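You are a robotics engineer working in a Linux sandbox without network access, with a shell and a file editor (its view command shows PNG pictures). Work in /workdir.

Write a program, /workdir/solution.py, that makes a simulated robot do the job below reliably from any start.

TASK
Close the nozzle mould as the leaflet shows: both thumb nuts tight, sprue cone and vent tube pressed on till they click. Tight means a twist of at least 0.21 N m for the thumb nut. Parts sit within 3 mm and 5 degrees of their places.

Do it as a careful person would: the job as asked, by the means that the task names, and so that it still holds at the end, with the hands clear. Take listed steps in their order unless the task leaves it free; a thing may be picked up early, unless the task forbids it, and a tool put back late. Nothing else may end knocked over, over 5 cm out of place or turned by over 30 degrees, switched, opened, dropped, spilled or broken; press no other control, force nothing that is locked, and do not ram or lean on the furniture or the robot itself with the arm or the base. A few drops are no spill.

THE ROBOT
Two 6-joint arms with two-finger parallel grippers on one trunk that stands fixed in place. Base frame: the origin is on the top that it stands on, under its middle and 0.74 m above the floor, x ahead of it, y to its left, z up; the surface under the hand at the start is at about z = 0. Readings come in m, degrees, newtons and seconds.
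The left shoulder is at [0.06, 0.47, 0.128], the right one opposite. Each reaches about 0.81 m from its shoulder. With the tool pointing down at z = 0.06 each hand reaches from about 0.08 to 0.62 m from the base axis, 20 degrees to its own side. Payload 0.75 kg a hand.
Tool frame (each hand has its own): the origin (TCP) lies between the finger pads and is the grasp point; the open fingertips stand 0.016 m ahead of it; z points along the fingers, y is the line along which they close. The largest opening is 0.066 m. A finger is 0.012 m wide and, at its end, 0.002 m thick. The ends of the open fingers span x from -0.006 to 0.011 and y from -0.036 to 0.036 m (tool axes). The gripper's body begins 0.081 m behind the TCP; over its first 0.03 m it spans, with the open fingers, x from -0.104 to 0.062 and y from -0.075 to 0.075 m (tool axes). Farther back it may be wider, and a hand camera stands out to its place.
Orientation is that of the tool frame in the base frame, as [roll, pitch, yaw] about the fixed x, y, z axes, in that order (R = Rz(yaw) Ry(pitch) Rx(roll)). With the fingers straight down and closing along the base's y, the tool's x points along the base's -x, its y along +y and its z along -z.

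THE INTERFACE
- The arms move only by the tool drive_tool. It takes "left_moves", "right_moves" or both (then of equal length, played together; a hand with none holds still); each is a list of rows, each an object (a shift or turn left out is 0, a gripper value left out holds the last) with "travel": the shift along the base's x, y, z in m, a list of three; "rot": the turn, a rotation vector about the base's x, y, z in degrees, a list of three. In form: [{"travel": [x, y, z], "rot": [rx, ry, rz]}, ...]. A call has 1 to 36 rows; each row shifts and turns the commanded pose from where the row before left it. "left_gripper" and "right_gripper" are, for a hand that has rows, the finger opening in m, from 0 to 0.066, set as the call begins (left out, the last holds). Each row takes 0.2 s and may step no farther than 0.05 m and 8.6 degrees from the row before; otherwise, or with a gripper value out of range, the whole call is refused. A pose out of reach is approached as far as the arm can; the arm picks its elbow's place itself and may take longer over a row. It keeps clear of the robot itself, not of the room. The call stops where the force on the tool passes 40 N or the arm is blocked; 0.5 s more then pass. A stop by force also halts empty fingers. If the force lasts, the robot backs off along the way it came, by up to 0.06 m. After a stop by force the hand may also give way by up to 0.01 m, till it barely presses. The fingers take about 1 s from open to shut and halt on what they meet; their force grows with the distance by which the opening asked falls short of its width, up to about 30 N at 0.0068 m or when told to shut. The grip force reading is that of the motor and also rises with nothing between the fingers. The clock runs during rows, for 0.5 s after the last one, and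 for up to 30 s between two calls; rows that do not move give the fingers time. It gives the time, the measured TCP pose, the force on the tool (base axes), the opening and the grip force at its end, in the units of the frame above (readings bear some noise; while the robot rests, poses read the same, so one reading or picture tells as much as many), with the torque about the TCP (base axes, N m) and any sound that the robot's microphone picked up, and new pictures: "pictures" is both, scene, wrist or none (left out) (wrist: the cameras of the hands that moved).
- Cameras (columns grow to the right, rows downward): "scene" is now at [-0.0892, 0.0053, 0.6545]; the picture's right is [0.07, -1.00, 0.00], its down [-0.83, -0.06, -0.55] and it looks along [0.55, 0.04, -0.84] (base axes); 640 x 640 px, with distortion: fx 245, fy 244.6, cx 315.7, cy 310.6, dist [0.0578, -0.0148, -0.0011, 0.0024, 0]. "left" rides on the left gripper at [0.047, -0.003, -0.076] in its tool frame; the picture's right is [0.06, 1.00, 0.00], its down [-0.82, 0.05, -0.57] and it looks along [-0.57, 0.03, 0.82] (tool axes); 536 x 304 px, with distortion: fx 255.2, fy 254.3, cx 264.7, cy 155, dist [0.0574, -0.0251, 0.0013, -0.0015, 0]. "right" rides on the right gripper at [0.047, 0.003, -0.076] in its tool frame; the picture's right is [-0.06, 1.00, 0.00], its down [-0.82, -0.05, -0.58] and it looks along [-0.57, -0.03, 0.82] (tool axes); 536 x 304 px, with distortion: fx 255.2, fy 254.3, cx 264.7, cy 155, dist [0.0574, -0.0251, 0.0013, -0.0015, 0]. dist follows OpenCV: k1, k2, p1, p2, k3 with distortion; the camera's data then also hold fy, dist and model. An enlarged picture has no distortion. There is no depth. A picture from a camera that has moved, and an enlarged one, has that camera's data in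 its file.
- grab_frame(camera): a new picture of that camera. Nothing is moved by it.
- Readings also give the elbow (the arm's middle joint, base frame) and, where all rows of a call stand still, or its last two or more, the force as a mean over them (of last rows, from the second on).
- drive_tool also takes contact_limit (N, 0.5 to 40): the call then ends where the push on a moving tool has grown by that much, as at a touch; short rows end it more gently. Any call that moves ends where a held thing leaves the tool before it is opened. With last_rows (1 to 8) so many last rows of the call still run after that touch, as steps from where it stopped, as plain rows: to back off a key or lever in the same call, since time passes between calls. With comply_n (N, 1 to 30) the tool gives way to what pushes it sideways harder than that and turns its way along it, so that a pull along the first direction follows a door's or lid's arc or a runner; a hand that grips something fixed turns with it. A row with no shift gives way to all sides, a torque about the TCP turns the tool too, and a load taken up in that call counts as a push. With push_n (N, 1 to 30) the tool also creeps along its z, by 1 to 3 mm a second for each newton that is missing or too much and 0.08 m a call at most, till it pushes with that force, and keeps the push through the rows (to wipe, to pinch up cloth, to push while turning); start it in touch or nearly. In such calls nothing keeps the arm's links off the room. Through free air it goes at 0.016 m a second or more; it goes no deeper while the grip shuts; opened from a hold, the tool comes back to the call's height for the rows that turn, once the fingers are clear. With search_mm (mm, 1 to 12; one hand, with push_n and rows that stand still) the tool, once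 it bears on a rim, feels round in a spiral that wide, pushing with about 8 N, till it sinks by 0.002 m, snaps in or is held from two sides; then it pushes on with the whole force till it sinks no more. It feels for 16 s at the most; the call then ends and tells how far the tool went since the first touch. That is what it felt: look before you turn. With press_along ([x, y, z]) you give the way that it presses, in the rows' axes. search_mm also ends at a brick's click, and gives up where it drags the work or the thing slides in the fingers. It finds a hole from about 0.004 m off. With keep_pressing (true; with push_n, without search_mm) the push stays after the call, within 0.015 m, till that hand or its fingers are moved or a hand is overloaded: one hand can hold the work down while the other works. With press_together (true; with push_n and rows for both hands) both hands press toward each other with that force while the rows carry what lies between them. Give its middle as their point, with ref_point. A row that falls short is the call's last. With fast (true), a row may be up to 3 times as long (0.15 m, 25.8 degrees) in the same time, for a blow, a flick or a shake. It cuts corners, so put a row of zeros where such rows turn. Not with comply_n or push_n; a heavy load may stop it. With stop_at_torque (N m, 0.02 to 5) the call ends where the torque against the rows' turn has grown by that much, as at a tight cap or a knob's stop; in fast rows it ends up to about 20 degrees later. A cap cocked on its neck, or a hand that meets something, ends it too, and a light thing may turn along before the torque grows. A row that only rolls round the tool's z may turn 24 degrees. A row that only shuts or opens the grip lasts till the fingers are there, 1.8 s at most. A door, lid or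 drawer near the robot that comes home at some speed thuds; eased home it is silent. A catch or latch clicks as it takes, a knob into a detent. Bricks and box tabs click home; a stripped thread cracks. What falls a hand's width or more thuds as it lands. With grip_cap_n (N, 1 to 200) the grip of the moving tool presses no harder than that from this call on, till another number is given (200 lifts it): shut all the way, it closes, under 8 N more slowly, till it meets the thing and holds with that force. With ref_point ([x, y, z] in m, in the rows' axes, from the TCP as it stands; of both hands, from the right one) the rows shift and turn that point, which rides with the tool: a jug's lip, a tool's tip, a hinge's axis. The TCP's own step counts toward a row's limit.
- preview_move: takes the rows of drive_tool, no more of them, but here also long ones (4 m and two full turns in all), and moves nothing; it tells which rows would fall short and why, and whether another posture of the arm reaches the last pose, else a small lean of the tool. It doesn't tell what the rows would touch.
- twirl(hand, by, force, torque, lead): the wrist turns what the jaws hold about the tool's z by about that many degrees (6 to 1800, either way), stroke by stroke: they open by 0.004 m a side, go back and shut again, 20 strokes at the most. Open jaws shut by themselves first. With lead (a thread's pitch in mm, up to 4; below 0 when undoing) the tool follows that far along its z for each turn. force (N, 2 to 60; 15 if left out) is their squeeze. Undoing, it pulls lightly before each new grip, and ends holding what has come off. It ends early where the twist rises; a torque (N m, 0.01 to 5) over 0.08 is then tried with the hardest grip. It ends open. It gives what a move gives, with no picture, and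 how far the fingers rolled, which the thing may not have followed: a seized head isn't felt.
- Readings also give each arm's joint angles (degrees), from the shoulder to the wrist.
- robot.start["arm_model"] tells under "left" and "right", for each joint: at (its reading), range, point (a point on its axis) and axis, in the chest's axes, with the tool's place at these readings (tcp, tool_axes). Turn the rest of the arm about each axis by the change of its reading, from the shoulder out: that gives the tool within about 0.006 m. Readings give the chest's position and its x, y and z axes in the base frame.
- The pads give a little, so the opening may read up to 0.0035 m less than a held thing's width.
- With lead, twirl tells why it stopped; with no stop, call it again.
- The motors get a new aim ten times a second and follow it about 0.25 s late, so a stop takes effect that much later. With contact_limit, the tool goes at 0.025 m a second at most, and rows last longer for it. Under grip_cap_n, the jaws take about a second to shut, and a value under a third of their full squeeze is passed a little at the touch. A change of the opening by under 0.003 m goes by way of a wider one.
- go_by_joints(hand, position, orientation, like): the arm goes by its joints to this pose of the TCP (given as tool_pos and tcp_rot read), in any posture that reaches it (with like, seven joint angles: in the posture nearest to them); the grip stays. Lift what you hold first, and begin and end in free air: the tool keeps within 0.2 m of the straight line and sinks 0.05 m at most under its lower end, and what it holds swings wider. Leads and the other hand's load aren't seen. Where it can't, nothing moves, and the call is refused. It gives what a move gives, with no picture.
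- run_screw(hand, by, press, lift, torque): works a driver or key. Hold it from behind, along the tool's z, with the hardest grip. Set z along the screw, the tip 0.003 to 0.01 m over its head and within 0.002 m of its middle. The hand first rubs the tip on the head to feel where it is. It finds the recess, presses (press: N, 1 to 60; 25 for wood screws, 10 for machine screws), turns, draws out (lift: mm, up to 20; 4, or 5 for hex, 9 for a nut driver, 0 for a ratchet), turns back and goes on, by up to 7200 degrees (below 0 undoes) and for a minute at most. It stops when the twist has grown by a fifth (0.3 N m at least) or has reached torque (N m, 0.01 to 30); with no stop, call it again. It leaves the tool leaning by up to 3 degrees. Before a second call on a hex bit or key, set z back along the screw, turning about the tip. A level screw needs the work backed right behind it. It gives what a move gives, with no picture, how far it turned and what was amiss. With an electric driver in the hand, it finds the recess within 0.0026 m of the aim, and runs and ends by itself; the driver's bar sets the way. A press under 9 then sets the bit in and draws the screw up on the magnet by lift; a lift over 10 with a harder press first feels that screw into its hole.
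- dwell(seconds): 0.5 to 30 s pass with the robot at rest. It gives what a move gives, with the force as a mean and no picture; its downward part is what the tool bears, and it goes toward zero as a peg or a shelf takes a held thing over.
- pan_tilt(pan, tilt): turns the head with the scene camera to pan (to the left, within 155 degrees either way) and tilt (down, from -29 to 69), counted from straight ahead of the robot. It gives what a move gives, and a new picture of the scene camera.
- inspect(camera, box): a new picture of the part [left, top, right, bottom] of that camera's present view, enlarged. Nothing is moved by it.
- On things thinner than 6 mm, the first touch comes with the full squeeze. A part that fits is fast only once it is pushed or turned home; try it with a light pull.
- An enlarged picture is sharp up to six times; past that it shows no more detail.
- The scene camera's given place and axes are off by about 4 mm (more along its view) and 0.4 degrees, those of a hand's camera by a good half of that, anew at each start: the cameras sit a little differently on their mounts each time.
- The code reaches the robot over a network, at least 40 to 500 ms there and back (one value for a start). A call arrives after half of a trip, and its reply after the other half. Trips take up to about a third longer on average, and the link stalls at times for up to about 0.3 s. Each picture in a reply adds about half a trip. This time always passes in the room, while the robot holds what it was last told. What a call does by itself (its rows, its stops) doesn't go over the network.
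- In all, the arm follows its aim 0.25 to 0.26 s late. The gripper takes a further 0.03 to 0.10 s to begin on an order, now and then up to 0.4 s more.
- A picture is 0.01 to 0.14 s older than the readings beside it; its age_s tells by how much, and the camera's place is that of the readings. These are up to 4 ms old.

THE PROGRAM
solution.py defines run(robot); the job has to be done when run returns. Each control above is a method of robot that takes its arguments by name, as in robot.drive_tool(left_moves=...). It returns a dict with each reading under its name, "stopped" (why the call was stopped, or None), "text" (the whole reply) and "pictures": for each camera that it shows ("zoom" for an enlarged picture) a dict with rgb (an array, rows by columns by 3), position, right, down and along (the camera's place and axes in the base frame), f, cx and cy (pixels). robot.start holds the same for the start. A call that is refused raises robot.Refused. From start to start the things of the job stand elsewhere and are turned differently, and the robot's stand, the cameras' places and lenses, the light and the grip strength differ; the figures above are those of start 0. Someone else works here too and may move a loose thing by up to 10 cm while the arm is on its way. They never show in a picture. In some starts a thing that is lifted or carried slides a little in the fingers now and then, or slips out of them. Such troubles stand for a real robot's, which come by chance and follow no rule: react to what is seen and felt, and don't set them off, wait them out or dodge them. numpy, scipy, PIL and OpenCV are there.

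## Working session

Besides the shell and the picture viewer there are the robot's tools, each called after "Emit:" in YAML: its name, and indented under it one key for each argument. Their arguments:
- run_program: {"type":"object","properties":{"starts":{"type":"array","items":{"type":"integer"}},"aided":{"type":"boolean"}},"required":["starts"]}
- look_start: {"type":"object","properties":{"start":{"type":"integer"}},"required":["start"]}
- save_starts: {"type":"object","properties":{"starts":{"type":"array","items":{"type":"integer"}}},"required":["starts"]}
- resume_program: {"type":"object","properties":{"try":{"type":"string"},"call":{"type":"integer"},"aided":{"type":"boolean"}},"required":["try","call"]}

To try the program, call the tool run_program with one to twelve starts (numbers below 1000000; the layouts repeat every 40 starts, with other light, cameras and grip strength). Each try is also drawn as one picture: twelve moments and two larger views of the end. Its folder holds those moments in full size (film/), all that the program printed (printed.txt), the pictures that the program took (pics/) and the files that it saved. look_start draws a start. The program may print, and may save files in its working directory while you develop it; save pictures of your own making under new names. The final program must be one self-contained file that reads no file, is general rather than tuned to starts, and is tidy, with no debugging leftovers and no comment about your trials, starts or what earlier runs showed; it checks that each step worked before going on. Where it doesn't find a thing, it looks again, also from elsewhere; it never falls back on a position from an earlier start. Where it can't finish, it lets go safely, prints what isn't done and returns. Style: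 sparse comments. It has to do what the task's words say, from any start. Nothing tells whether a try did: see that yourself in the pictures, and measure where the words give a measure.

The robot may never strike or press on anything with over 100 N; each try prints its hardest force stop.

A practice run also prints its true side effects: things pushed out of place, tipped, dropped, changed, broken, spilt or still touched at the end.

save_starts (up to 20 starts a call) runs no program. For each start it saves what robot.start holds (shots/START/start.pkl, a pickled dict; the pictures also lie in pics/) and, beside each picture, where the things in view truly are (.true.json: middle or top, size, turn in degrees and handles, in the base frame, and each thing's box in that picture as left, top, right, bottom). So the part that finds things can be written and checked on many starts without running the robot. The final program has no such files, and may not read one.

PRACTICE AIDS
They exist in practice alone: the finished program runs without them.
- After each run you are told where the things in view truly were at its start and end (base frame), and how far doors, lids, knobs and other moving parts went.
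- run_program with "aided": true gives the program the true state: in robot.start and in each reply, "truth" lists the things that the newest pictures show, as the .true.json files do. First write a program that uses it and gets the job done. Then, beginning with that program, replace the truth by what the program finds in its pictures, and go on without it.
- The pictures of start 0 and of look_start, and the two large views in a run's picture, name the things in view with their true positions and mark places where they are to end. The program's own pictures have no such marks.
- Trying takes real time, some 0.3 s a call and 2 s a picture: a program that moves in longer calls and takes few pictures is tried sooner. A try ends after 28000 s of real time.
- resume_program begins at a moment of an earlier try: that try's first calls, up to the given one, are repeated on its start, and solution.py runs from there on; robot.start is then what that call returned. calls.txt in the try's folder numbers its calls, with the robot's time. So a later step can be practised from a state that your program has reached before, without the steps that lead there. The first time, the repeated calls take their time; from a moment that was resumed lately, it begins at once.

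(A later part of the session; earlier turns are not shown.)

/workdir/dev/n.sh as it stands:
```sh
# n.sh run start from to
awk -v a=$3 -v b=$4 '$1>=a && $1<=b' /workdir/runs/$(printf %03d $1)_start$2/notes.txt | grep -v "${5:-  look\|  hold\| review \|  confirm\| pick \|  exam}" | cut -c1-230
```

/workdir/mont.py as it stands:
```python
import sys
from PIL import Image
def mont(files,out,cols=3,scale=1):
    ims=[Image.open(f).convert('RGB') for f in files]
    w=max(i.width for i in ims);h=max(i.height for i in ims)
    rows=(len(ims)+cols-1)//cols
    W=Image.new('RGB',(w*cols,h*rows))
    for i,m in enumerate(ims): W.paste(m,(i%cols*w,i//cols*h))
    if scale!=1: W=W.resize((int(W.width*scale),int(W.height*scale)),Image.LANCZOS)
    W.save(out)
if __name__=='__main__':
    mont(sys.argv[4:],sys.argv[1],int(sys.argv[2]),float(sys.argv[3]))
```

Emit:
run_program:
  starts: [42,79,40,41,43,44,45,46,47,48,49,109]
  aided: true

```text
start 42: the program ran to its end; ended at 1083 s after 426 calls; force stops 0; side effects: none; picture: runs/022_start42/film.png
truly, at the start (base frame, m): oval core middle [0.213, -0.064, 0.025], turned -170.0 degrees; mould half middle [0.085, 0.287, 0.028], turned 30.0 degrees; flange clip middle [0.207, 0.326, 0.022], turned 151.0 degrees; mould half middle [0.263, 0.43, 0.028], turned 79.0 degrees; flange clip middle [0.343, -0.152, 0.022], turned 26.0 degrees; mould lid middle [0.394, 0.315, 0.01], turned -91.0 degrees; thumb nut middle [0.218, -0.005, 0.008], turned -46.0 degrees; thumb nut middle [0.114, 0.052, 0.008], turned -22.0 degrees; sprue cone middle [0.087, -0.083, 0.019], turned 158.0 degrees; vent tube middle [0.412, -0.066, 0.02], turned 152.0 degrees; mould base plate middle [0.23, 0.15, 0.048],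 turned -90.0 degrees; leaflet middle [0.558, 0.096, 0.133], turned -90.0 degrees
truly, at the end (base frame, m): mould half middle [0.257, 0.15, 0.042], turned -91.0 degrees; flange clip middle [0.23, 0.209, 0.036], turned 89.0 degrees; mould half middle [0.203, 0.15, 0.042], turned 89.0 degrees; flange clip middle [0.228, 0.089, 0.036], turned -90.0 degrees; mould lid middle [0.229, 0.151, 0.08], turned -90.0 degrees; thumb nut middle [0.229, 0.072, 0.088], turned 58.0 degrees; thumb nut middle [0.23, 0.229, 0.088], turned -55.0 degrees; sprue cone middle [0.229, 0.171, 0.099], turned -113.0 degrees; vent tube middle [0.229, 0.125, 0.1], turned -81.0 degrees; casting resin can middle [0.59, 0.7, 0.061], turned -70.0 degrees; spoke cross middle [0.29, -0.895, 0.006], turned -45.0 degrees
core: the core is not where it was

start 79: the program ran to its end; ended at 1261 s after 488 calls; force stops 0; side effects: none; picture: runs/022_start79/film.png
truly, at the start (base frame, m): oval core middle [0.23, -0.298, 0.025], turned -135.0 degrees; mould half middle [0.259, 0.403, 0.028], turned 3.0 degrees; flange clip middle [0.36, -0.101, 0.022], turned 116.0 degrees; mould half middle [0.445, 0.167, 0.028], turned 84.0 degrees; flange clip middle [0.075, -0.157, 0.022], turned 55.0 degrees; mould lid middle [0.471, 0.459, 0.01], turned 36.0 degrees; thumb nut middle [0.127, 0.058, 0.008], turned -38.0 degrees; thumb nut middle [0.35, -0.028, 0.008], turned 45.0 degrees; sprue cone middle [0.438, -0.07, 0.019], turned -77.0 degrees; vent tube middle [0.303, -0.038, 0.02], turned -176.0 degrees; mould base plate middle [0.33, 0.15, 0.048], turned -90.0 degrees; leaflet middle [0.605, 0.09, 0.133], turned -92.0 degrees
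truly, at the end (base frame, m): mould half middle [0.298, 0.152, 0.042], turned 90.0 degrees; flange clip middle [0.326, 0.211, 0.036], turned 90.0 degrees; mould half middle [0.353, 0.151, 0.042], turned -90.0 degrees; flange clip middle [0.325, 0.09, 0.036], turned -90.0 degrees; mould lid middle [0.325, 0.151, 0.08], turned -90.0 degrees; thumb nut middle [0.326, 0.23, 0.088], turned 28.0 degrees; thumb nut middle [0.325, 0.073, 0.088], turned -13.0 degrees; sprue cone middle [0.326, 0.171, 0.099], turned -29.0 degrees; vent tube middle [0.325, 0.125, 0.1], turned -72.0 degrees; spoke cross middle [0.39, -0.895, 0.006], turned -45.0 degrees
left clip: the left arm was stopped on its way: stopped in row 9 (left hand): the held thing left the tool; the commanded pose is now the measured one
lid: the left arm was stopped on its way: stopped in row 17 (left hand): the held thing left the tool; the commanded pose is now the measured one

start 40: the program ran to its end; ended at 1427 s after 490 calls; force stops 0; side effects: none; picture: runs/022_start40/film.png
truly, at the start (base frame, m): oval core middle [0.192, -0.002, 0.025], turned -107.0 degrees; mould half middle [0.077, 0.191, 0.028], turned 13.0 degrees; flange clip middle [0.404, -0.179, 0.022], turned 16.0 degrees; mould half middle [0.465, 0.093, 0.028], turned -176.0 degrees; flange clip middle [0.439, -0.011, 0.022], turned -169.0 degrees; mould lid middle [0.332, 0.339, 0.01], turned 96.0 degrees; thumb nut middle [0.224, 0.171, 0.008], turned -70.0 degrees; thumb nut middle [0.374, -0.289, 0.008], turned 147.0 degrees; sprue cone middle [0.277, -0.304, 0.019], turned -100.0 degrees; vent tube middle [0.156, -0.208, 0.02], turned -135.0 degrees; mould base plate middle [0.33, 0.05,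 0.048], turned -90.0 degrees; leaflet middle [0.647, 0.086, 0.133], turned -91.0 degrees
truly, at the end (base frame, m): mould half middle [0.303, 0.05, 0.042], turned 90.0 degrees; flange clip middle [0.331, -0.01, 0.036], turned -90.0 degrees; mould half middle [0.357, 0.05, 0.042], turned -90.0 degrees; flange clip middle [0.33, 0.111, 0.036], turned 90.0 degrees; mould lid middle [0.329, 0.051, 0.08], turned -90.0 degrees; thumb nut middle [0.33, 0.128, 0.088], turned -118.0 degrees; thumb nut middle [0.33, -0.029, 0.088], turned 92.0 degrees; sprue cone middle [0.329, 0.071, 0.099], turned -23.0 degrees; vent tube middle [0.329, 0.025, 0.1], turned -1.0 degrees; casting resin can middle [0.69, 0.6, 0.061], turned -70.0 degrees
near half: the left arm was stopped on its way: stopped in row 9 (left hand): the held thing left the tool; the commanded pose is now the measured one
left clip: the clip is not where it was

start 41: the program ran to its end; ended at 1045 s after 396 calls; force stops 0; side effects: none; picture: runs/022_start41/film.png
truly, at the start (base frame, m): oval core middle [0.484, -0.3, 0.025], turned 126.0 degrees; mould half middle [0.33, 0.323, 0.028], turned 47.0 degrees; flange clip middle [0.449, 0.138, 0.022], turned -74.0 degrees; mould half middle [0.174, 0.038, 0.028], turned -145.0 degrees; flange clip middle [0.387, -0.314, 0.022], turned 84.0 degrees; mould lid middle [0.468, 0.304, 0.01], turned 103.0 degrees; thumb nut middle [0.072, -0.094, 0.008], turned 104.0 degrees; thumb nut middle [0.325, -0.142, 0.008], turned -18.0 degrees; sprue cone middle [0.43, -0.075, 0.019], turned 40.0 degrees; vent tube middle [0.494, -0.155, 0.02], turned 128.0 degrees; mould base plate middle [0.33, 0.05, 0.048], turned -90.0 degrees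; leaflet middle [0.649, 0.03, 0.133], turned -94.0 degrees
truly, at the end (base frame, m): mould half middle [0.303, 0.05, 0.042], turned 90.0 degrees; flange clip middle [0.331, 0.11, 0.036], turned 90.0 degrees; mould half middle [0.357, 0.05, 0.042], turned -90.0 degrees; flange clip middle [0.331, -0.009, 0.036], turned -90.0 degrees; mould lid middle [0.331, 0.05, 0.08], turned -90.0 degrees; thumb nut middle [0.33, 0.128, 0.088], turned 162.0 degrees; thumb nut middle [0.33, -0.029, 0.088], turned -51.0 degrees; sprue cone middle [0.331, 0.07, 0.099], turned 104.0 degrees; vent tube middle [0.331, 0.024, 0.1], turned -48.0 degrees; casting resin can middle [0.69, 0.6, 0.061], turned -70.0 degrees

start 43: the program ran to its end; ended at 1455 s after 484 calls; force stops 0; side effects: none; picture: runs/022_start43/film.png
truly, at the start (base frame, m): oval core middle [0.469, -0.256, 0.025], turned 147.0 degrees; mould half middle [0.475, 0.082, 0.028], turned -123.0 degrees; flange clip middle [0.222, 0.238, 0.022], turned 129.0 degrees; mould half middle [0.299, 0.271, 0.028], turned 76.0 degrees; flange clip middle [0.168, 0.148, 0.022], turned -20.0 degrees; mould lid middle [0.489, 0.288, 0.01], turned -101.0 degrees; thumb nut middle [0.453, -0.127, 0.008], turned -78.0 degrees; thumb nut middle [0.441, -0.03, 0.008], turned 163.0 degrees; sprue cone middle [0.17, -0.152, 0.019], turned 176.0 degrees; vent tube middle [0.431, -0.173, 0.02], turned 140.0 degrees; mould base plate middle [0.33, 0.05, 0.048], turned -90.0 degrees; leaflet middle [0.655, 0.114, 0.133], turned -89.0 degrees
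truly, at the end (base frame, m): mould half middle [0.357, 0.05, 0.042], turned -90.0 degrees; flange clip middle [0.33, 0.11, 0.036], turned 90.0 degrees; mould half middle [0.303, 0.05, 0.042], turned 90.0 degrees; flange clip middle [0.331, -0.01, 0.036], turned -90.0 degrees; mould lid middle [0.329, 0.051, 0.08], turned -90.0 degrees; thumb nut middle [0.33, -0.029, 0.088], turned -161.0 degrees; thumb nut middle [0.33, 0.128, 0.088], turned -86.0 degrees; sprue cone middle [0.329, 0.071, 0.099], turned -105.0 degrees; vent tube middle [0.329, 0.025, 0.1], turned 41.0 degrees; casting resin can middle [0.69, 0.6, 0.061], turned -70.0 degrees

start 44: the program ran to its end; ended at 1262 s after 438 calls; force stops 0; side effects: none; picture: runs/022_start44/film.png
truly, at the start (base frame, m): oval core middle [0.196, 0.18, 0.025], turned -16.0 degrees; mould half middle [0.256, 0.399, 0.028], turned 25.0 degrees; flange clip middle [0.333, -0.038, 0.022], turned 118.0 degrees; mould half middle [0.13, 0.067, 0.028], turned 145.0 degrees; flange clip middle [0.18, -0.023, 0.022], turned 97.0 degrees; mould lid middle [0.413, 0.408, 0.01], turned 117.0 degrees; thumb nut middle [0.317, -0.149, 0.008], turned 40.0 degrees; thumb nut middle [0.376, -0.159, 0.008], turned 66.0 degrees; sprue cone middle [0.496, 0.192, 0.019], turned -7.0 degrees; vent tube middle [0.252, -0.197, 0.02], turned -180.0 degrees; mould base plate middle [0.33, 0.15, 0.048], turned -90.0 degrees; leaflet middle [0.66, 0.189, 0.133], turned -92.0 degrees
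truly, at the end (base frame, m): mould half middle [0.301, 0.151, 0.042], turned 89.0 degrees; flange clip middle [0.327, 0.09, 0.036], turned -90.0 degrees; mould half middle [0.355, 0.15, 0.042], turned -91.0 degrees; flange clip middle [0.329, 0.21, 0.036], turned 89.0 degrees; mould lid middle [0.328, 0.15, 0.08], turned -90.0 degrees; thumb nut middle [0.328, 0.229, 0.088], turned 102.0 degrees; thumb nut middle [0.327, 0.072, 0.088], turned 93.0 degrees; sprue cone middle [0.328, 0.17, 0.099], turned 50.0 degrees; vent tube middle [0.328, 0.124, 0.1], turned -65.0 degrees; spoke cross middle [0.39, -0.895, 0.006], turned -45.0 degrees

start 45: the program ran to its end; ended at 1116 s after 435 calls; force stops 0; side effects: none; picture: runs/022_start45/film.png
truly, at the start (base frame, m): oval core middle [0.436, 0.267, 0.025], turned -86.0 degrees; mould half middle [0.214, 0.43, 0.028], turned 102.0 degrees; flange clip middle [0.496, 0.142, 0.022], turned 79.0 degrees; mould half middle [0.132, 0.168, 0.028], turned 42.0 degrees; flange clip middle [0.189, -0.169, 0.022], turned 18.0 degrees; mould lid middle [0.462, 0.471, 0.01], turned -115.0 degrees; thumb nut middle [0.179, -0.227, 0.008], turned -151.0 degrees; thumb nut middle [0.227, -0.006, 0.008], turned -122.0 degrees; sprue cone middle [0.289, -0.159, 0.019], turned -38.0 degrees; vent tube middle [0.436, -0.042, 0.02], turned 41.0 degrees; mould base plate middle [0.33, 0.15, 0.048], turned -90.0 degrees; leaflet middle [0.667, 0.241, 0.133], turned -90.0 degrees
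truly, at the end (base frame, m): mould half middle [0.303, 0.15, 0.042], turned 90.0 degrees; flange clip middle [0.33, 0.21, 0.036], turned 90.0 degrees; mould half middle [0.357, 0.15, 0.042], turned -90.0 degrees; flange clip middle [0.33, 0.089, 0.036], turned -90.0 degrees; mould lid middle [0.33, 0.15, 0.08], turned -90.0 degrees; thumb nut middle [0.33, 0.071, 0.088], turned -52.0 degrees; thumb nut middle [0.33, 0.228, 0.088], turned -81.0 degrees; sprue cone middle [0.33, 0.17, 0.099], turned 35.0 degrees; vent tube middle [0.33, 0.124, 0.1], turned 153.0 degrees; spoke cross middle [0.39, -0.895, 0.006], turned -45.0 degrees

start 46: the program ran to its end; ended at 1096 s after 434 calls; force stops 0; side effects: none; picture: runs/022_start46/film.png
truly, at the start (base frame, m): oval core middle [0.308, -0.121, 0.025], turned 10.0 degrees; mould half middle [0.131, 0.241, 0.028], turned 17.0 degrees; flange clip middle [0.436, 0.143, 0.022], turned -14.0 degrees; mould half middle [0.419, 0.033, 0.028], turned 142.0 degrees; flange clip middle [0.259, -0.19, 0.022], turned 42.0 degrees; mould lid middle [0.339, 0.355, 0.01], turned -135.0 degrees; thumb nut middle [0.4, -0.075, 0.008], turned 95.0 degrees; thumb nut middle [0.288, -0.039, 0.008], turned -91.0 degrees; sprue cone middle [0.159, -0.034, 0.019], turned -131.0 degrees; vent tube middle [0.365, -0.308, 0.02], turned -50.0 degrees; mould base plate middle [0.28, 0.1, 0.048], turned -90.0 degrees; leaflet middle [0.602, 0.128, 0.133], turned -91.0 degrees
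truly, at the end (base frame, m): mould half middle [0.253, 0.101, 0.042], turned 90.0 degrees; flange clip middle [0.281, 0.16, 0.036], turned 90.0 degrees; mould half middle [0.307, 0.1, 0.042], turned -90.0 degrees; flange clip middle [0.279, 0.039, 0.036], turned -90.0 degrees; mould lid middle [0.28, 0.101, 0.08], turned -89.0 degrees; thumb nut middle [0.28, 0.022, 0.088], turned -121.0 degrees; thumb nut middle [0.279, 0.179, 0.088], turned 67.0 degrees; sprue cone middle [0.28, 0.121, 0.099], turned -45.0 degrees; vent tube middle [0.28, 0.075, 0.1], turned 79.0 degrees; casting resin can middle [0.64, 0.65, 0.061], turned -70.0 degrees; spoke cross middle [0.34, -0.945, 0.006], turned -45.0 degrees

start 47: the program ran to its end; ended at 823 s after 319 calls; force stops 0; side effects: none; picture: runs/022_start47/film.png
truly, at the start (base frame, m): oval core middle [0.182, -0.09, 0.025], turned -166.0 degrees; mould half middle [0.183, 0.261, 0.028], turned -173.0 degrees; flange clip middle [0.234, 0.012, 0.022], turned 177.0 degrees; mould half middle [0.334, 0.417, 0.028], turned 47.0 degrees; flange clip middle [0.185, 0.095, 0.022], turned -107.0 degrees; mould lid middle [0.48, 0.337, 0.01], turned -90.0 degrees; thumb nut middle [0.518, 0.156, 0.008], turned -48.0 degrees; thumb nut middle [0.278, -0.081, 0.008], turned -172.0 degrees; sprue cone middle [0.227, -0.17, 0.019], turned -41.0 degrees; vent tube middle [0.504, -0.055, 0.02], turned 23.0 degrees; mould base plate middle [0.33, 0.1, 0.048], turned -90.0 degrees; leaflet middle [0.657, 0.023, 0.133], turned -91.0 degrees
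truly, at the end (base frame, m): mould half middle [0.357, 0.099, 0.042], turned -90.0 degrees; flange clip middle [0.33, 0.039, 0.036], turned -90.0 degrees; mould half middle [0.303, 0.1, 0.042], turned 90.0 degrees; flange clip middle [0.331, 0.161, 0.036], turned 90.0 degrees; mould lid middle [0.33, 0.1, 0.08], turned -90.0 degrees; thumb nut middle [0.518, 0.156, 0.008], turned -48.0 degrees; thumb nut middle [0.189, 0.024, 0.008], turned -171.0 degrees; sprue cone middle [0.227, -0.17, 0.019], turned -41.0 degrees; vent tube middle [0.504, -0.055, 0.02], turned 23.0 degrees; spoke cross middle [0.39, -0.945, 0.006], turned -45.0 degrees; casting resin can middle [0.69, 0.65, 0.061], turned -70.0 degrees
right nut: the nut is not where it was
right nut: the nut is not where it was
right nut: the nut is not where it was
right nut: the nut is not where it was
right nut: the nut is not where it was
right nut: the nut is not where it was
right nut: the nut is not where it was
right nut: the nut is not where it was
Stopped: right nut failed. Not done: right nut, left nut, sprue cone, vent tube, tightening.

start 48: the program ran to its end; ended at 1172 s after 453 calls; force stops 0; side effects: none; picture: runs/022_start48/film.png
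truly, at the start (base frame, m): oval core middle [0.457, -0.051, 0.025], turned 59.0 degrees; mould half middle [0.205, 0.285, 0.028], turned -81.0 degrees; flange clip middle [0.496, -0.26, 0.022], turned -73.0 degrees; mould half middle [0.342, 0.305, 0.028], turned -111.0 degrees; flange clip middle [0.083, -0.115, 0.022], turned -64.0 degrees; mould lid middle [0.435, 0.331, 0.01], turned -91.0 degrees; thumb nut middle [0.495, 0.031, 0.008], turned 24.0 degrees; thumb nut middle [0.387, -0.187, 0.008], turned -46.0 degrees; sprue cone middle [0.307, -0.149, 0.019], turned 144.0 degrees; vent tube middle [0.25, -0.096, 0.02], turned 107.0 degrees; mould base plate middle [0.33, 0.05, 0.048], turned -90.0 degrees; leaflet middle [0.652, -0.022, 0.133], turned -93.0 degrees
truly, at the end (base frame, m): mould half middle [0.356, 0.05, 0.042], turned -90.0 degrees; flange clip middle [0.33, -0.011, 0.036], turned -89.0 degrees; mould half middle [0.302, 0.05, 0.042], turned 91.0 degrees; flange clip middle [0.329, 0.11, 0.036], turned 90.0 degrees; mould lid middle [0.329, 0.049, 0.08], turned -90.0 degrees; thumb nut middle [0.329, 0.128, 0.088], turned -15.0 degrees; thumb nut middle [0.329, -0.029, 0.088], turned -120.0 degrees; sprue cone middle [0.329, 0.069, 0.099], turned -146.0 degrees; vent tube middle [0.329, 0.023, 0.1], turned -130.0 degrees; casting resin can middle [0.69, 0.6, 0.061], turned -70.0 degrees

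start 49: the program ran to its end; ended at 1289 s after 466 calls; force stops 0; side effects: none; picture: runs/022_start49/film.png
truly, at the start (base frame, m): oval core middle [0.438, 0.14, 0.025], turned 93.0 degrees; mould half middle [0.283, 0.433, 0.028], turned -88.0 degrees; flange clip middle [0.426, -0.303, 0.022], turned 25.0 degrees; mould half middle [0.151, 0.156, 0.028], turned -110.0 degrees; flange clip middle [0.4, -0.115, 0.022], turned 60.0 degrees; mould lid middle [0.444, 0.402, 0.01], turned -66.0 degrees; thumb nut middle [0.482, -0.007, 0.008], turned -133.0 degrees; thumb nut middle [0.269, -0.159, 0.008], turned 32.0 degrees; sprue cone middle [0.31, -0.09, 0.019], turned 130.0 degrees; vent tube middle [0.481, 0.177, 0.02], turned -62.0 degrees; mould base plate middle [0.33, 0.15, 0.048], turned -90.0 degrees; leaflet middle [0.651, 0.138, 0.133], turned -90.0 degrees
truly, at the end (base frame, m): mould half middle [0.301, 0.152, 0.042], turned 88.0 degrees; flange clip middle [0.326, 0.089, 0.036], turned -91.0 degrees; mould half middle [0.355, 0.15, 0.042], turned -91.0 degrees; flange clip middle [0.33, 0.211, 0.036], turned 89.0 degrees; mould lid middle [0.328, 0.151, 0.08], turned -91.0 degrees; thumb nut middle [0.329, 0.229, 0.088], turned -80.0 degrees; thumb nut middle [0.326, 0.072, 0.088], turned 93.0 degrees; sprue cone middle [0.328, 0.171, 0.099], turned -148.0 degrees; vent tube middle [0.327, 0.125, 0.1], turned 30.0 degrees; spoke cross middle [0.39, -0.895, 0.006], turned -45.0 degrees
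core: the core is not where it was

start 109: the program ran to its end; ended at 1258 s after 468 calls; force stops 0; side effects: none; picture: runs/022_start109/film.png
truly, at the start (base frame, m): oval core middle [0.473, -0.147, 0.025], turned 82.0 degrees; mould half middle [0.162, 0.07, 0.028], turned -117.0 degrees; flange clip middle [0.31, -0.028, 0.022], turned 128.0 degrees; mould half middle [0.436, 0.156, 0.028], turned -84.0 degrees; flange clip middle [0.535, -0.192, 0.022], turned -10.0 degrees; mould lid middle [0.351, 0.359, 0.01], turned 146.0 degrees; thumb nut middle [0.209, -0.209, 0.008], turned 158.0 degrees; thumb nut middle [0.493, -0.027, 0.008], turned -101.0 degrees; sprue cone middle [0.309, -0.1, 0.019], turned 170.0 degrees; vent tube middle [0.363, -0.205, 0.02], turned 115.0 degrees; mould base plate middle [0.33, 0.15, 0.048], turned -90.0 degrees; leaflet middle [0.639, 0.158, 0.133], turned -91.0 degrees
truly, at the end (base frame, m): mould half middle [0.354, 0.149, 0.042], turned -91.0 degrees; flange clip middle [0.329, 0.211, 0.036], turned 89.0 degrees; mould half middle [0.3, 0.151, 0.042], turned 89.0 degrees; flange clip middle [0.325, 0.089, 0.036], turned -92.0 degrees; mould lid middle [0.326, 0.151, 0.08], turned -91.0 degrees; thumb nut middle [0.325, 0.072, 0.088], turned -158.0 degrees; thumb nut middle [0.329, 0.229, 0.088], turned -43.0 degrees; sprue cone middle [0.327, 0.171, 0.099], turned -115.0 degrees; vent tube middle [0.326, 0.125, 0.1], turned -136.0 degrees; spoke cross middle [0.39, -0.895, 0.006], turned -45.0 degrees
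```

```bash
cd /workdir; grep -n "===== right nut" runs/022_start47/notes.txt | head -3; sh dev/n.sh 22 47 215 275 | cut -c1-240 | tail -70
```

```text
200:137 ===== right nut 343.6
223:166 ===== right nut 433.1
239:187 ===== right nut 487.2
219 CONFIRM nut [[0.79 0.75] [0.77 0.61] [0.77 0.68] [0.76 0.54]] [193.3 30.5 8.8] off rest 0.75 0.69 [TRUE [-4.3 -6.5 -0.79] 0]
227 TROUBLE right nut the nut is not where it was
231 ===== right nut 597.8
235   guess nut [[0.79 0.95] [0.79 0.85] [0.78 1.00] [0.50 178.4] [0.50 178.7]]
240 CONFIRM nut [[0.79 0.87] [0.79 1.0] [0.79 0.91] [0.78 0.89]] [193.3 30.5 8.9] off rest 0.87 0.75 [TRUE [-4.3 -6.5 -0.87] 0]
248 TROUBLE right nut the nut is not where it was
252 ===== right nut 648.8
257   guess nut [[0.77 0.44] [0.77 0.93] [0.76 0.22] [0.76 1.1] [0.76 0.17]]
262 CONFIRM nut [[0.78 0.52] [0.77 0.53] [0.77 0.44] [0.77 0.42]] [193.3 30.5 8.9] off rest 0.52 0.82 [TRUE [-4.3 -6.5 -0.89] 0]
270 TROUBLE right nut the nut is not where it was
274 ===== right nut 702.9
```

```bash
cd /workdir && sed -n 200,262p runs/022_start47/notes.txt | cut -c1-260; ls runs/022_start47/dbg | sed -n '/^1[4-9]/p' | tr '\n' ' '
```

```text
137 ===== right nut 343.6
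137 relay right nut [0.19 0.03] leans 0.00 0.00 tilts 0.00 0.00 29.5
139   look blur 29.4 [4.7 3.7 0.64 -0.59 -0.24 1.0] {plate:[57 0.61] lid:[109 0.92] half:[10 1.0] clip:[11 0.79] tube:[11 0.79]} [core clip nut cone]
141   look blur 7.0 [0.73 0.74 1.0 -0.12 0.11 0.05] {plate:[102 0.89] lid:[118 0.94] half:[35 0.88] clip:[11 0.92] nut:[12 1.0]} []
143   look blur 4.6 [0.39 0.03 0.59 -0.08 -0.03 0.16] {plate:[112 0.79] lid:[129 0.92] half:[32 0.94] clip:[15 0.88] tube:[19 0.95] nut:[36 0.88]} []
146   look blur 4.8 [0.56 0.70 1.5 0.26 0.29 0.11] {plate:[30 0.91] lid:[11 0.73] tube:[18 1.0] nut:[43 0.78]} []
146 pick nut [-2.2 1.1 54.0]
147   look blur 3.4 [0.01 0.07 -0.15 -0.03 0.00 -0.00] {nut:[56 0.84]} [plate]
147 pick nut [-1.1 1.3 18.9]
148   look blur 3.5 [0.05 0.14 -0.28 -0.06 0.01 -0.01] {nut:[62 0.81]} [plate]
148 pick nut [-0.17 0.57 0.85]
149 gripped 29.3 29.5 20.8
150   hold 1 0.97 [-0.36 -0.01 -0.39 -0.10 -0.37 -0.04]
150   look blur 3.6 [-0.94 -0.46 0.26 -0.02 -0.07 0.12] {plate:[13 0.50] tube:[28 0.93]} []
152   hold 1 0.91 [0.07 -0.01 -0.09 -0.04 0.10 0.06]
152   look blur 3.8 [0.14 -0.18 1.6 0.04 -0.07 -0.10] {plate:[64 0.93] lid:[44 1.0] half:[24 0.65] clip:[17 0.63]} []
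153   hold 1 0.97 [0.09 -0.02 -0.10 -0.01 0.14 -0.02]
153   look blur 3.3 [-0.72 -0.09 -0.51 -0.04 -0.22 0.04] {plate:[90 0.98] half:[14 0.74] clip:[13 0.87]} []
156   look blur 3.4 [0.06 1.4 0.69 -0.23 0.08 -0.29] {plate:[123 0.95] lid:[39 1.0] half:[43 0.77] clip:[32 0.84] nut:[36 0.72]} []
161   look blur 3.7 [3.7 2.2 -3.1 -0.88 0.38 -0.10] {plate:[120 0.68] half:[8 0.57] clip:[16 0.67] nut:[41 0.77] cone:[27 0.68]} []
161 pick nut [-2.1 4.7 53.5]
162   look blur 2.5 [1.4 0.27 -2.2 -0.16 -0.40 -0.49] {plate:[119 0.82] clip:[12 0.92] cone:[9 0.82]} [nut]
162 TROUBLE right nut the nut is not where it was
166 ===== right nut 433.1
170   guess nut [[0.78 0.41] [0.77 0.57] [0.77 0.83] [0.77 0.28] [0.77 0.62]]
173   look blur 3.5 [-0.81 0.64 0.53 0.05 0.03 0.16] {plate:[54 0.81] lid:[66 0.96] cone:[15 0.68]} []
175   look blur 3.5 [0.84 0.51 0.03 -0.10 -0.00 -0.05] {plate:[68 0.64] lid:[70 0.97] half:[8 0.80] clip:[15 0.60]} []
175   confirm0 0.79
175   confirm1 0.79
175   confirm2 0.79
175 CONFIRM nut [[0.79 0.74] [0.78 0.72] [0.78 0.67] [0.78 0.67]] [193.2 30.5 8.8] off rest 0.74 0.65 [TRUE [-4.2 -6.5 -0.75] 0]
176 review tube 79 0.99
177 review nut 37 0.69
178 review nut 15 1.0
179 review cone 271 0.93
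182   look blur 3.4 [2.5 1.1 -3.2 -0.64 0.22 0.03] {plate:[123 0.70] half:[10 0.62] clip:[21 0.84] nut:[40 0.73] cone:[26 0.60]} []
182 pick nut [1.4 -0.03 53.2]
183   look blur 2.5 [1.7 0.25 -2.0 -0.13 -0.39 -0.47] {plate:[120 0.77] clip:[12 0.92] cone:[10 0.83]} [nut]
183 TROUBLE right nut the nut is not where it was
187 ===== right nut 487.2
192   guess nut [[0.77 0.59] [0.76 0.82] [0.76 0.92] [0.76 1.2] [0.76 0.40]]
195   look blur 3.5 [-0.70 0.27 0.91 0.07 0.04 0.14] {plate:[60 0.90] lid:[63 0.90] cone:[15 0.62]} []
197   look blur 3.5 [0.38 0.29 0.14 -0.04 -0.03 0.03] {plate:[74 0.69] lid:[68 0.93] half:[9 0.82]} [clip]
197   confirm0 0.77
197   confirm1 0.77
197   confirm2 0.77
197 CONFIRM nut [[0.77 0.77] [0.76 0.70] [0.76 0.81] [0.76 0.65]] [193.3 30.5 8.9] off rest 0.77 0.78 [TRUE [-4.3 -6.5 -0.89] 0]
198 review tube 80 0.99
199 review nut 43 0.70
200 review nut 15 1.0
201 review cone 271 0.93
204   look blur 3.4 [2.4 0.50 -3.3 -0.45 0.17 0.10] {plate:[118 0.67] half:[10 0.62] clip:[18 0.75] nut:[37 0.66]} [cone]
204 pick nut [0.16 -0.38 53.9]
205   look blur 2.6 [1.5 -0.10 -2.1 0.04 -0.41 -0.29] {plate:[120 0.79] clip:[12 0.92]} [nut cone]
205 TROUBLE right nut the nut is not where it was
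209 ===== right nut 543.4
214   guess nut [[0.77 1.1] [0.76 0.78] [0.76 0.26] [0.76 2.5] [0.75 1.3]]
217   look blur 3.5 [-0.59 0.57 0.73 0.02 0.17 0.11] {plate:[55 0.82] lid:[65 0.94] cone:[16 0.73]} []
219   look blur 3.5 [0.42 0.32 0.35 -0.06 -0.04 0.05] {plate:[66 0.62] lid:[68 0.94] half:[11 1.0]} [clip]
219   confirm0 0.79
219   confirm1 0.79
219   confirm2 0.79
219 CONFIRM nut [[0.79 0.75] [0.77 0.61] [0.77 0.68] [0.76 0.54]] [193.3 30.5 8.8] off rest 0.75 0.69 [TRUE [-4.3 -6.5 -0.79] 0]
141_look.jpg 143_look.jpg 146_look.jpg 147_look.jpg 148_look.jpg 150_hold.jpg 150_look.jpg 152_hold.jpg 152_look.jpg 153_hold.jpg 153_look.jpg 156_look.jpg 161_look.jpg 162_look.jpg 170_guess.jpg 173_look.jpg 175_confirm0.jpg 175_confirm1.jpg 175_confirm2.jpg 175_look.jpg 182_look.jpg 183_look.jpg 192_guess.jpg 195_look.jpg 197_confirm0.jpg 197_confirm1.jpg 197_confirm2.jpg 197_look.jpg 
```

```bash
cd /workdir && D=runs/022_start47/dbg; python3 mont.py /tmp/m.png 2 1.0 $D/161_look.jpg $D/162_look.jpg $D/182_look.jpg $D/175_look.jpg $D/156_look.jpg $D/173_look.jpg; grep -n "look" runs/022_start47/notes.txt | head -60 | cut -c1-200
```

```text
13:18   look blur 28.3 [7.5 9.6 3.5 1.5 1.5 -0.25] {plate:[260 0.88] lid:[77 0.93] core:[20 1.0] clip:[30 0.97] tube:[18 1.0]} [half half nut nut cone]
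14:20   look blur 6.8 [-0.46 1.1 0.00 -0.22 0.06 0.07] {plate:[255 0.79] half:[77 0.97] nut:[16 0.89]} []
15:22   look blur 4.7 [2.0 -1.3 -0.80 0.17 0.30 -0.14] {plate:[291 0.95] half:[36 0.88] core:[27 0.93] clip:[34 0.97] tube:[25 1.0] nut:[13 0.68]} []
17:25   look blur 5.4 [-3.5 2.4 2.2 0.13 -0.14 0.06] {core:[55 0.93] cone:[72 0.87]} []
19:26   look blur 4.1 [-0.06 0.15 0.04 -0.10 0.01 -0.00] {core:[75 0.93] cone:[91 0.78]} []
21:27   look blur 3.7 [-0.07 0.07 0.18 -0.01 0.03 -0.01] {core:[97 0.97] cone:[93 0.83]} []
23:28   look blur 3.3 [-0.01 -0.04 -0.03 -0.00 -0.01 -0.01] {core:[100 0.97] cone:[79 0.77]} []
27:30   look blur 3.7 [0.06 -0.06 0.10 0.13 0.02 0.02] {cone:[77 0.82]} []
29:32   look blur 4.0 [-0.42 -0.26 -1.1 -0.06 -0.07 -0.09] {plate:[161 0.98] clip:[13 0.93]} []
31:33   look blur 3.3 [0.03 -0.04 0.47 -0.03 0.07 -0.04] {plate:[215 0.95] clip:[48 0.98]} []
34:34   look blur 2.5 [0.22 -0.21 0.05 -0.00 0.05 -0.06] {plate:[235 0.97] clip:[35 0.97] nut:[7 0.88]} []
37:35   look blur 2.3 [0.01 -0.27 -0.14 0.07 0.07 -0.04] {plate:[245 0.94] clip:[27 0.93] nut:[8 0.89]} []
40:36   look blur 2.1 [0.12 0.08 0.22 0.03 -0.00 -0.00] {plate:[264 0.97] clip:[21 0.95] nut:[8 1.0]} []
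46:43   look blur 4.3 [0.40 0.99 -0.54 -0.10 -0.18 -0.05] {half:[106 0.99]} []
48:44   look blur 4.0 [-0.08 0.20 0.17 -0.12 -0.04 -0.00] {half:[105 0.96]} []
50:45   look blur 4.0 [0.02 0.05 0.15 -0.05 0.00 -0.00] {half:[82 0.84]} []
54:47   look blur 3.8 [0.00 0.00 0.00 0.00 0.00 0.00] {} []
56:50   look blur 4.0 [-0.00 -1.2 -0.56 0.23 -0.03 -0.07] {plate:[156 0.67] core:[14 1.0] clip:[29 1.0] nut:[11 0.79]} []
58:51   look blur 2.9 [0.30 -0.38 0.07 0.09 0.03 -0.03] {plate:[142 0.58] clip:[45 0.98]} []
61:52   look blur 2.6 [0.13 -0.41 -0.36 -0.03 0.16 -0.07] {plate:[184 0.81] core:[15 1.0] clip:[54 1.0]} []
64:53   look blur 1.9 [0.05 0.12 -0.04 0.06 0.10 -0.03] {plate:[199 0.85] core:[16 1.0] clip:[47 0.98]} []
67:54   look blur 1.8 [0.12 -0.08 -0.01 0.03 0.07 0.00] {plate:[213 0.93] core:[17 1.0] clip:[38 1.0]} []
73:61   look blur 4.4 [1.9 0.01 -0.63 -0.01 -0.06 0.14] {lid:[86 0.93] half:[114 0.97] nut:[17 0.81]} []
75:62   look blur 3.6 [0.05 0.12 -0.21 -0.09 0.03 -0.01] {lid:[94 0.94] half:[108 0.98]} []
77:63   look blur 3.5 [0.04 0.05 -0.22 -0.05 0.02 -0.01] {lid:[72 0.95] half:[89 0.86]} []
81:65   look blur 3.5 [0.04 0.08 0.09 0.02 -0.05 0.04] {lid:[49 0.91]} []
83:67   look blur 3.7 [0.58 0.15 0.32 -0.02 0.15 -0.01] {plate:[137 0.59] half:[24 0.92] core:[15 1.0] nut:[7 0.88]} []
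85:68   look blur 2.6 [0.02 -0.29 0.14 0.02 -0.03 -0.06] {plate:[158 0.65] nut:[10 0.77]} []
88:69   look blur 2.6 [-0.47 0.55 -0.13 -0.03 -0.04 0.01] {plate:[178 0.84] half:[33 0.97] core:[15 1.0] nut:[15 1.0]} []
91:70   look blur 1.9 [-0.05 -0.30 -0.10 -0.03 -0.04 -0.04] {plate:[189 0.84] half:[34 0.97] core:[16 1.0] nut:[12 1.0]} []
94:71   look blur 1.8 [-0.10 0.03 0.11 -0.00 0.04 0.02] {plate:[197 0.88] half:[35 0.97] core:[17 1.0] nut:[6 0.75]} []
100:78   look blur 3.7 [-0.23 -0.09 0.11 -0.15 -0.03 -0.01] {clip:[64 0.97] cone:[15 0.47]} []
102:79   look blur 3.4 [-0.25 -0.07 -0.13 0.06 -0.00 -0.01] {clip:[72 0.87] nut:[16 0.84]} []
104:80   look blur 3.3 [-0.07 -0.06 0.18 0.06 -0.02 -0.02] {clip:[96 0.94] nut:[14 0.88]} []
108:82   look blur 3.4 [-0.38 0.05 0.14 0.02 0.09 0.05] {clip:[20 0.95] cone:[18 0.56]} []
110:84   look blur 3.6 [0.12 -0.47 0.02 0.05 0.12 -0.09] {plate:[97 1.0] half:[39 1.0]} []
112:85   look blur 2.5 [-0.10 0.04 -0.08 0.09 0.03 0.00] {plate:[104 1.0] half:[44 0.98] nut:[6 0.67]} []
115:86   look blur 2.3 [-0.10 -0.06 0.17 -0.01 0.03 -0.01] {plate:[108 1.0] half:[45 0.92] nut:[7 0.78]} []
118:87   look blur 2.1 [-0.09 0.10 0.05 -0.01 -0.02 0.02] {plate:[108 1.0] half:[51 0.91]} [nut]
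121:88   look blur 2.2 [-0.12 0.20 0.05 -0.03 0.05 0.00] {plate:[122 0.99] half:[59 0.86] nut:[6 0.60]} []
124:89   look blur 2.3 [-0.29 0.02 -0.30 0.03 -0.10 -0.11] {plate:[161 0.96] half:[123 0.92] core:[17 1.0] nut:[12 1.0]} []
130:96   look blur 3.6 [1.1 1.2 -0.31 -0.32 0.27 0.10] {plate:[96 0.86] half:[56 0.92] clip:[29 0.97] cone:[23 0.68]} []
132:97   look blur 2.4 [0.70 -0.38 -0.05 0.07 0.19 -0.10] {plate:[110 0.96] half:[31 0.72] clip:[16 0.94]} []
134:98   look blur 2.2 [0.26 0.03 0.31 0.10 0.07 -0.13] {plate:[113 0.96] half:[16 0.80] clip:[99 0.96]} []
138:100   look blur 2.6 [0.66 0.48 0.32 -0.13 0.09 0.07] {plate:[103 0.80] half:[61 0.97] clip:[29 0.91]} []
140:102   look blur 3.6 [0.74 0.06 -0.09 -0.03 -0.05 -0.06] {plate:[107 1.0] lid:[13 0.81] half:[47 0.94] nut:[30 0.86]} []
142:103   look blur 2.4 [0.07 -0.10 0.15 0.03 -0.01 0.01] {plate:[101 1.0] lid:[9 0.82] half:[47 0.84] nut:[26 0.87]} []
145:104   look blur 2.3 [-0.01 0.09 0.03 -0.04 -0.03 -0.01] {plate:[109 1.0] half:[53 0.85] nut:[14 0.88]} []
148:105   look blur 2.1 [-0.26 0.09 -0.08 -0.06 0.02 -0.01] {plate:[107 0.99] half:[60 0.87] nut:[8 0.73]} []
151:106   look blur 2.2 [-0.43 -0.08 0.30 -0.11 -0.10 -0.00] {plate:[126 0.98] half:[78 0.95]} []
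154:107   look blur 2.3 [-0.13 0.18 -0.22 0.00 -0.07 0.08] {plate:[165 0.96] half:[132 0.82] core:[13 0.87]} []
160:114   look blur 3.9 [0.21 0.19 -0.25 0.15 0.09 0.07] {plate:[35 0.85] lid:[194 0.97] half:[6 0.86] nut:[24 0.89]} []
162:115   look blur 3.0 [0.41 -0.34 -0.03 0.10 0.16 0.01] {plate:[14 1.0] lid:[261 0.98] nut:[18 0.82]} []
164:116   look blur 2.7 [0.16 -0.02 0.24 0.04 0.08 -0.00] {lid:[336 0.99]} []
166:117   look blur 2.7 [0.11 0.04 -0.07 0.01 0.06 -0.00] {lid:[341 0.99]} []
170:119   look blur 3.1 [-0.06 0.08 -0.06 0.05 -0.04 0.03] {plate:[20 0.83] nut:[16 0.94]} []
172:121   look blur 3.4 [-0.28 0.69 -0.08 -0.17 -0.06 -0.05] {plate:[9 1.0] half:[14 1.0] nut:[6 0.75] cone:[29 0.66]} []
174:122   look blur 2.6 [0.04 -0.11 0.09 0.02 0.08 0.05] {plate:[29 1.0] half:[16 0.94] nut:[9 0.82] cone:[25 0.58]} []
178:124   look blur 1.9 [-0.05 -0.05 0.24 -0.05 0.06 0.01] {plate:[26 1.0] half:[19 0.90] nut:[10 0.83] cone:[26 0.67]} []
182:126   look blur 1.8 [-0.03 -0.42 -0.14 0.10 0.03 -0.00] {plate:[61 1.0] half:[26 0.96] nut:[12 0.75] cone:[20 0.56]} []
```

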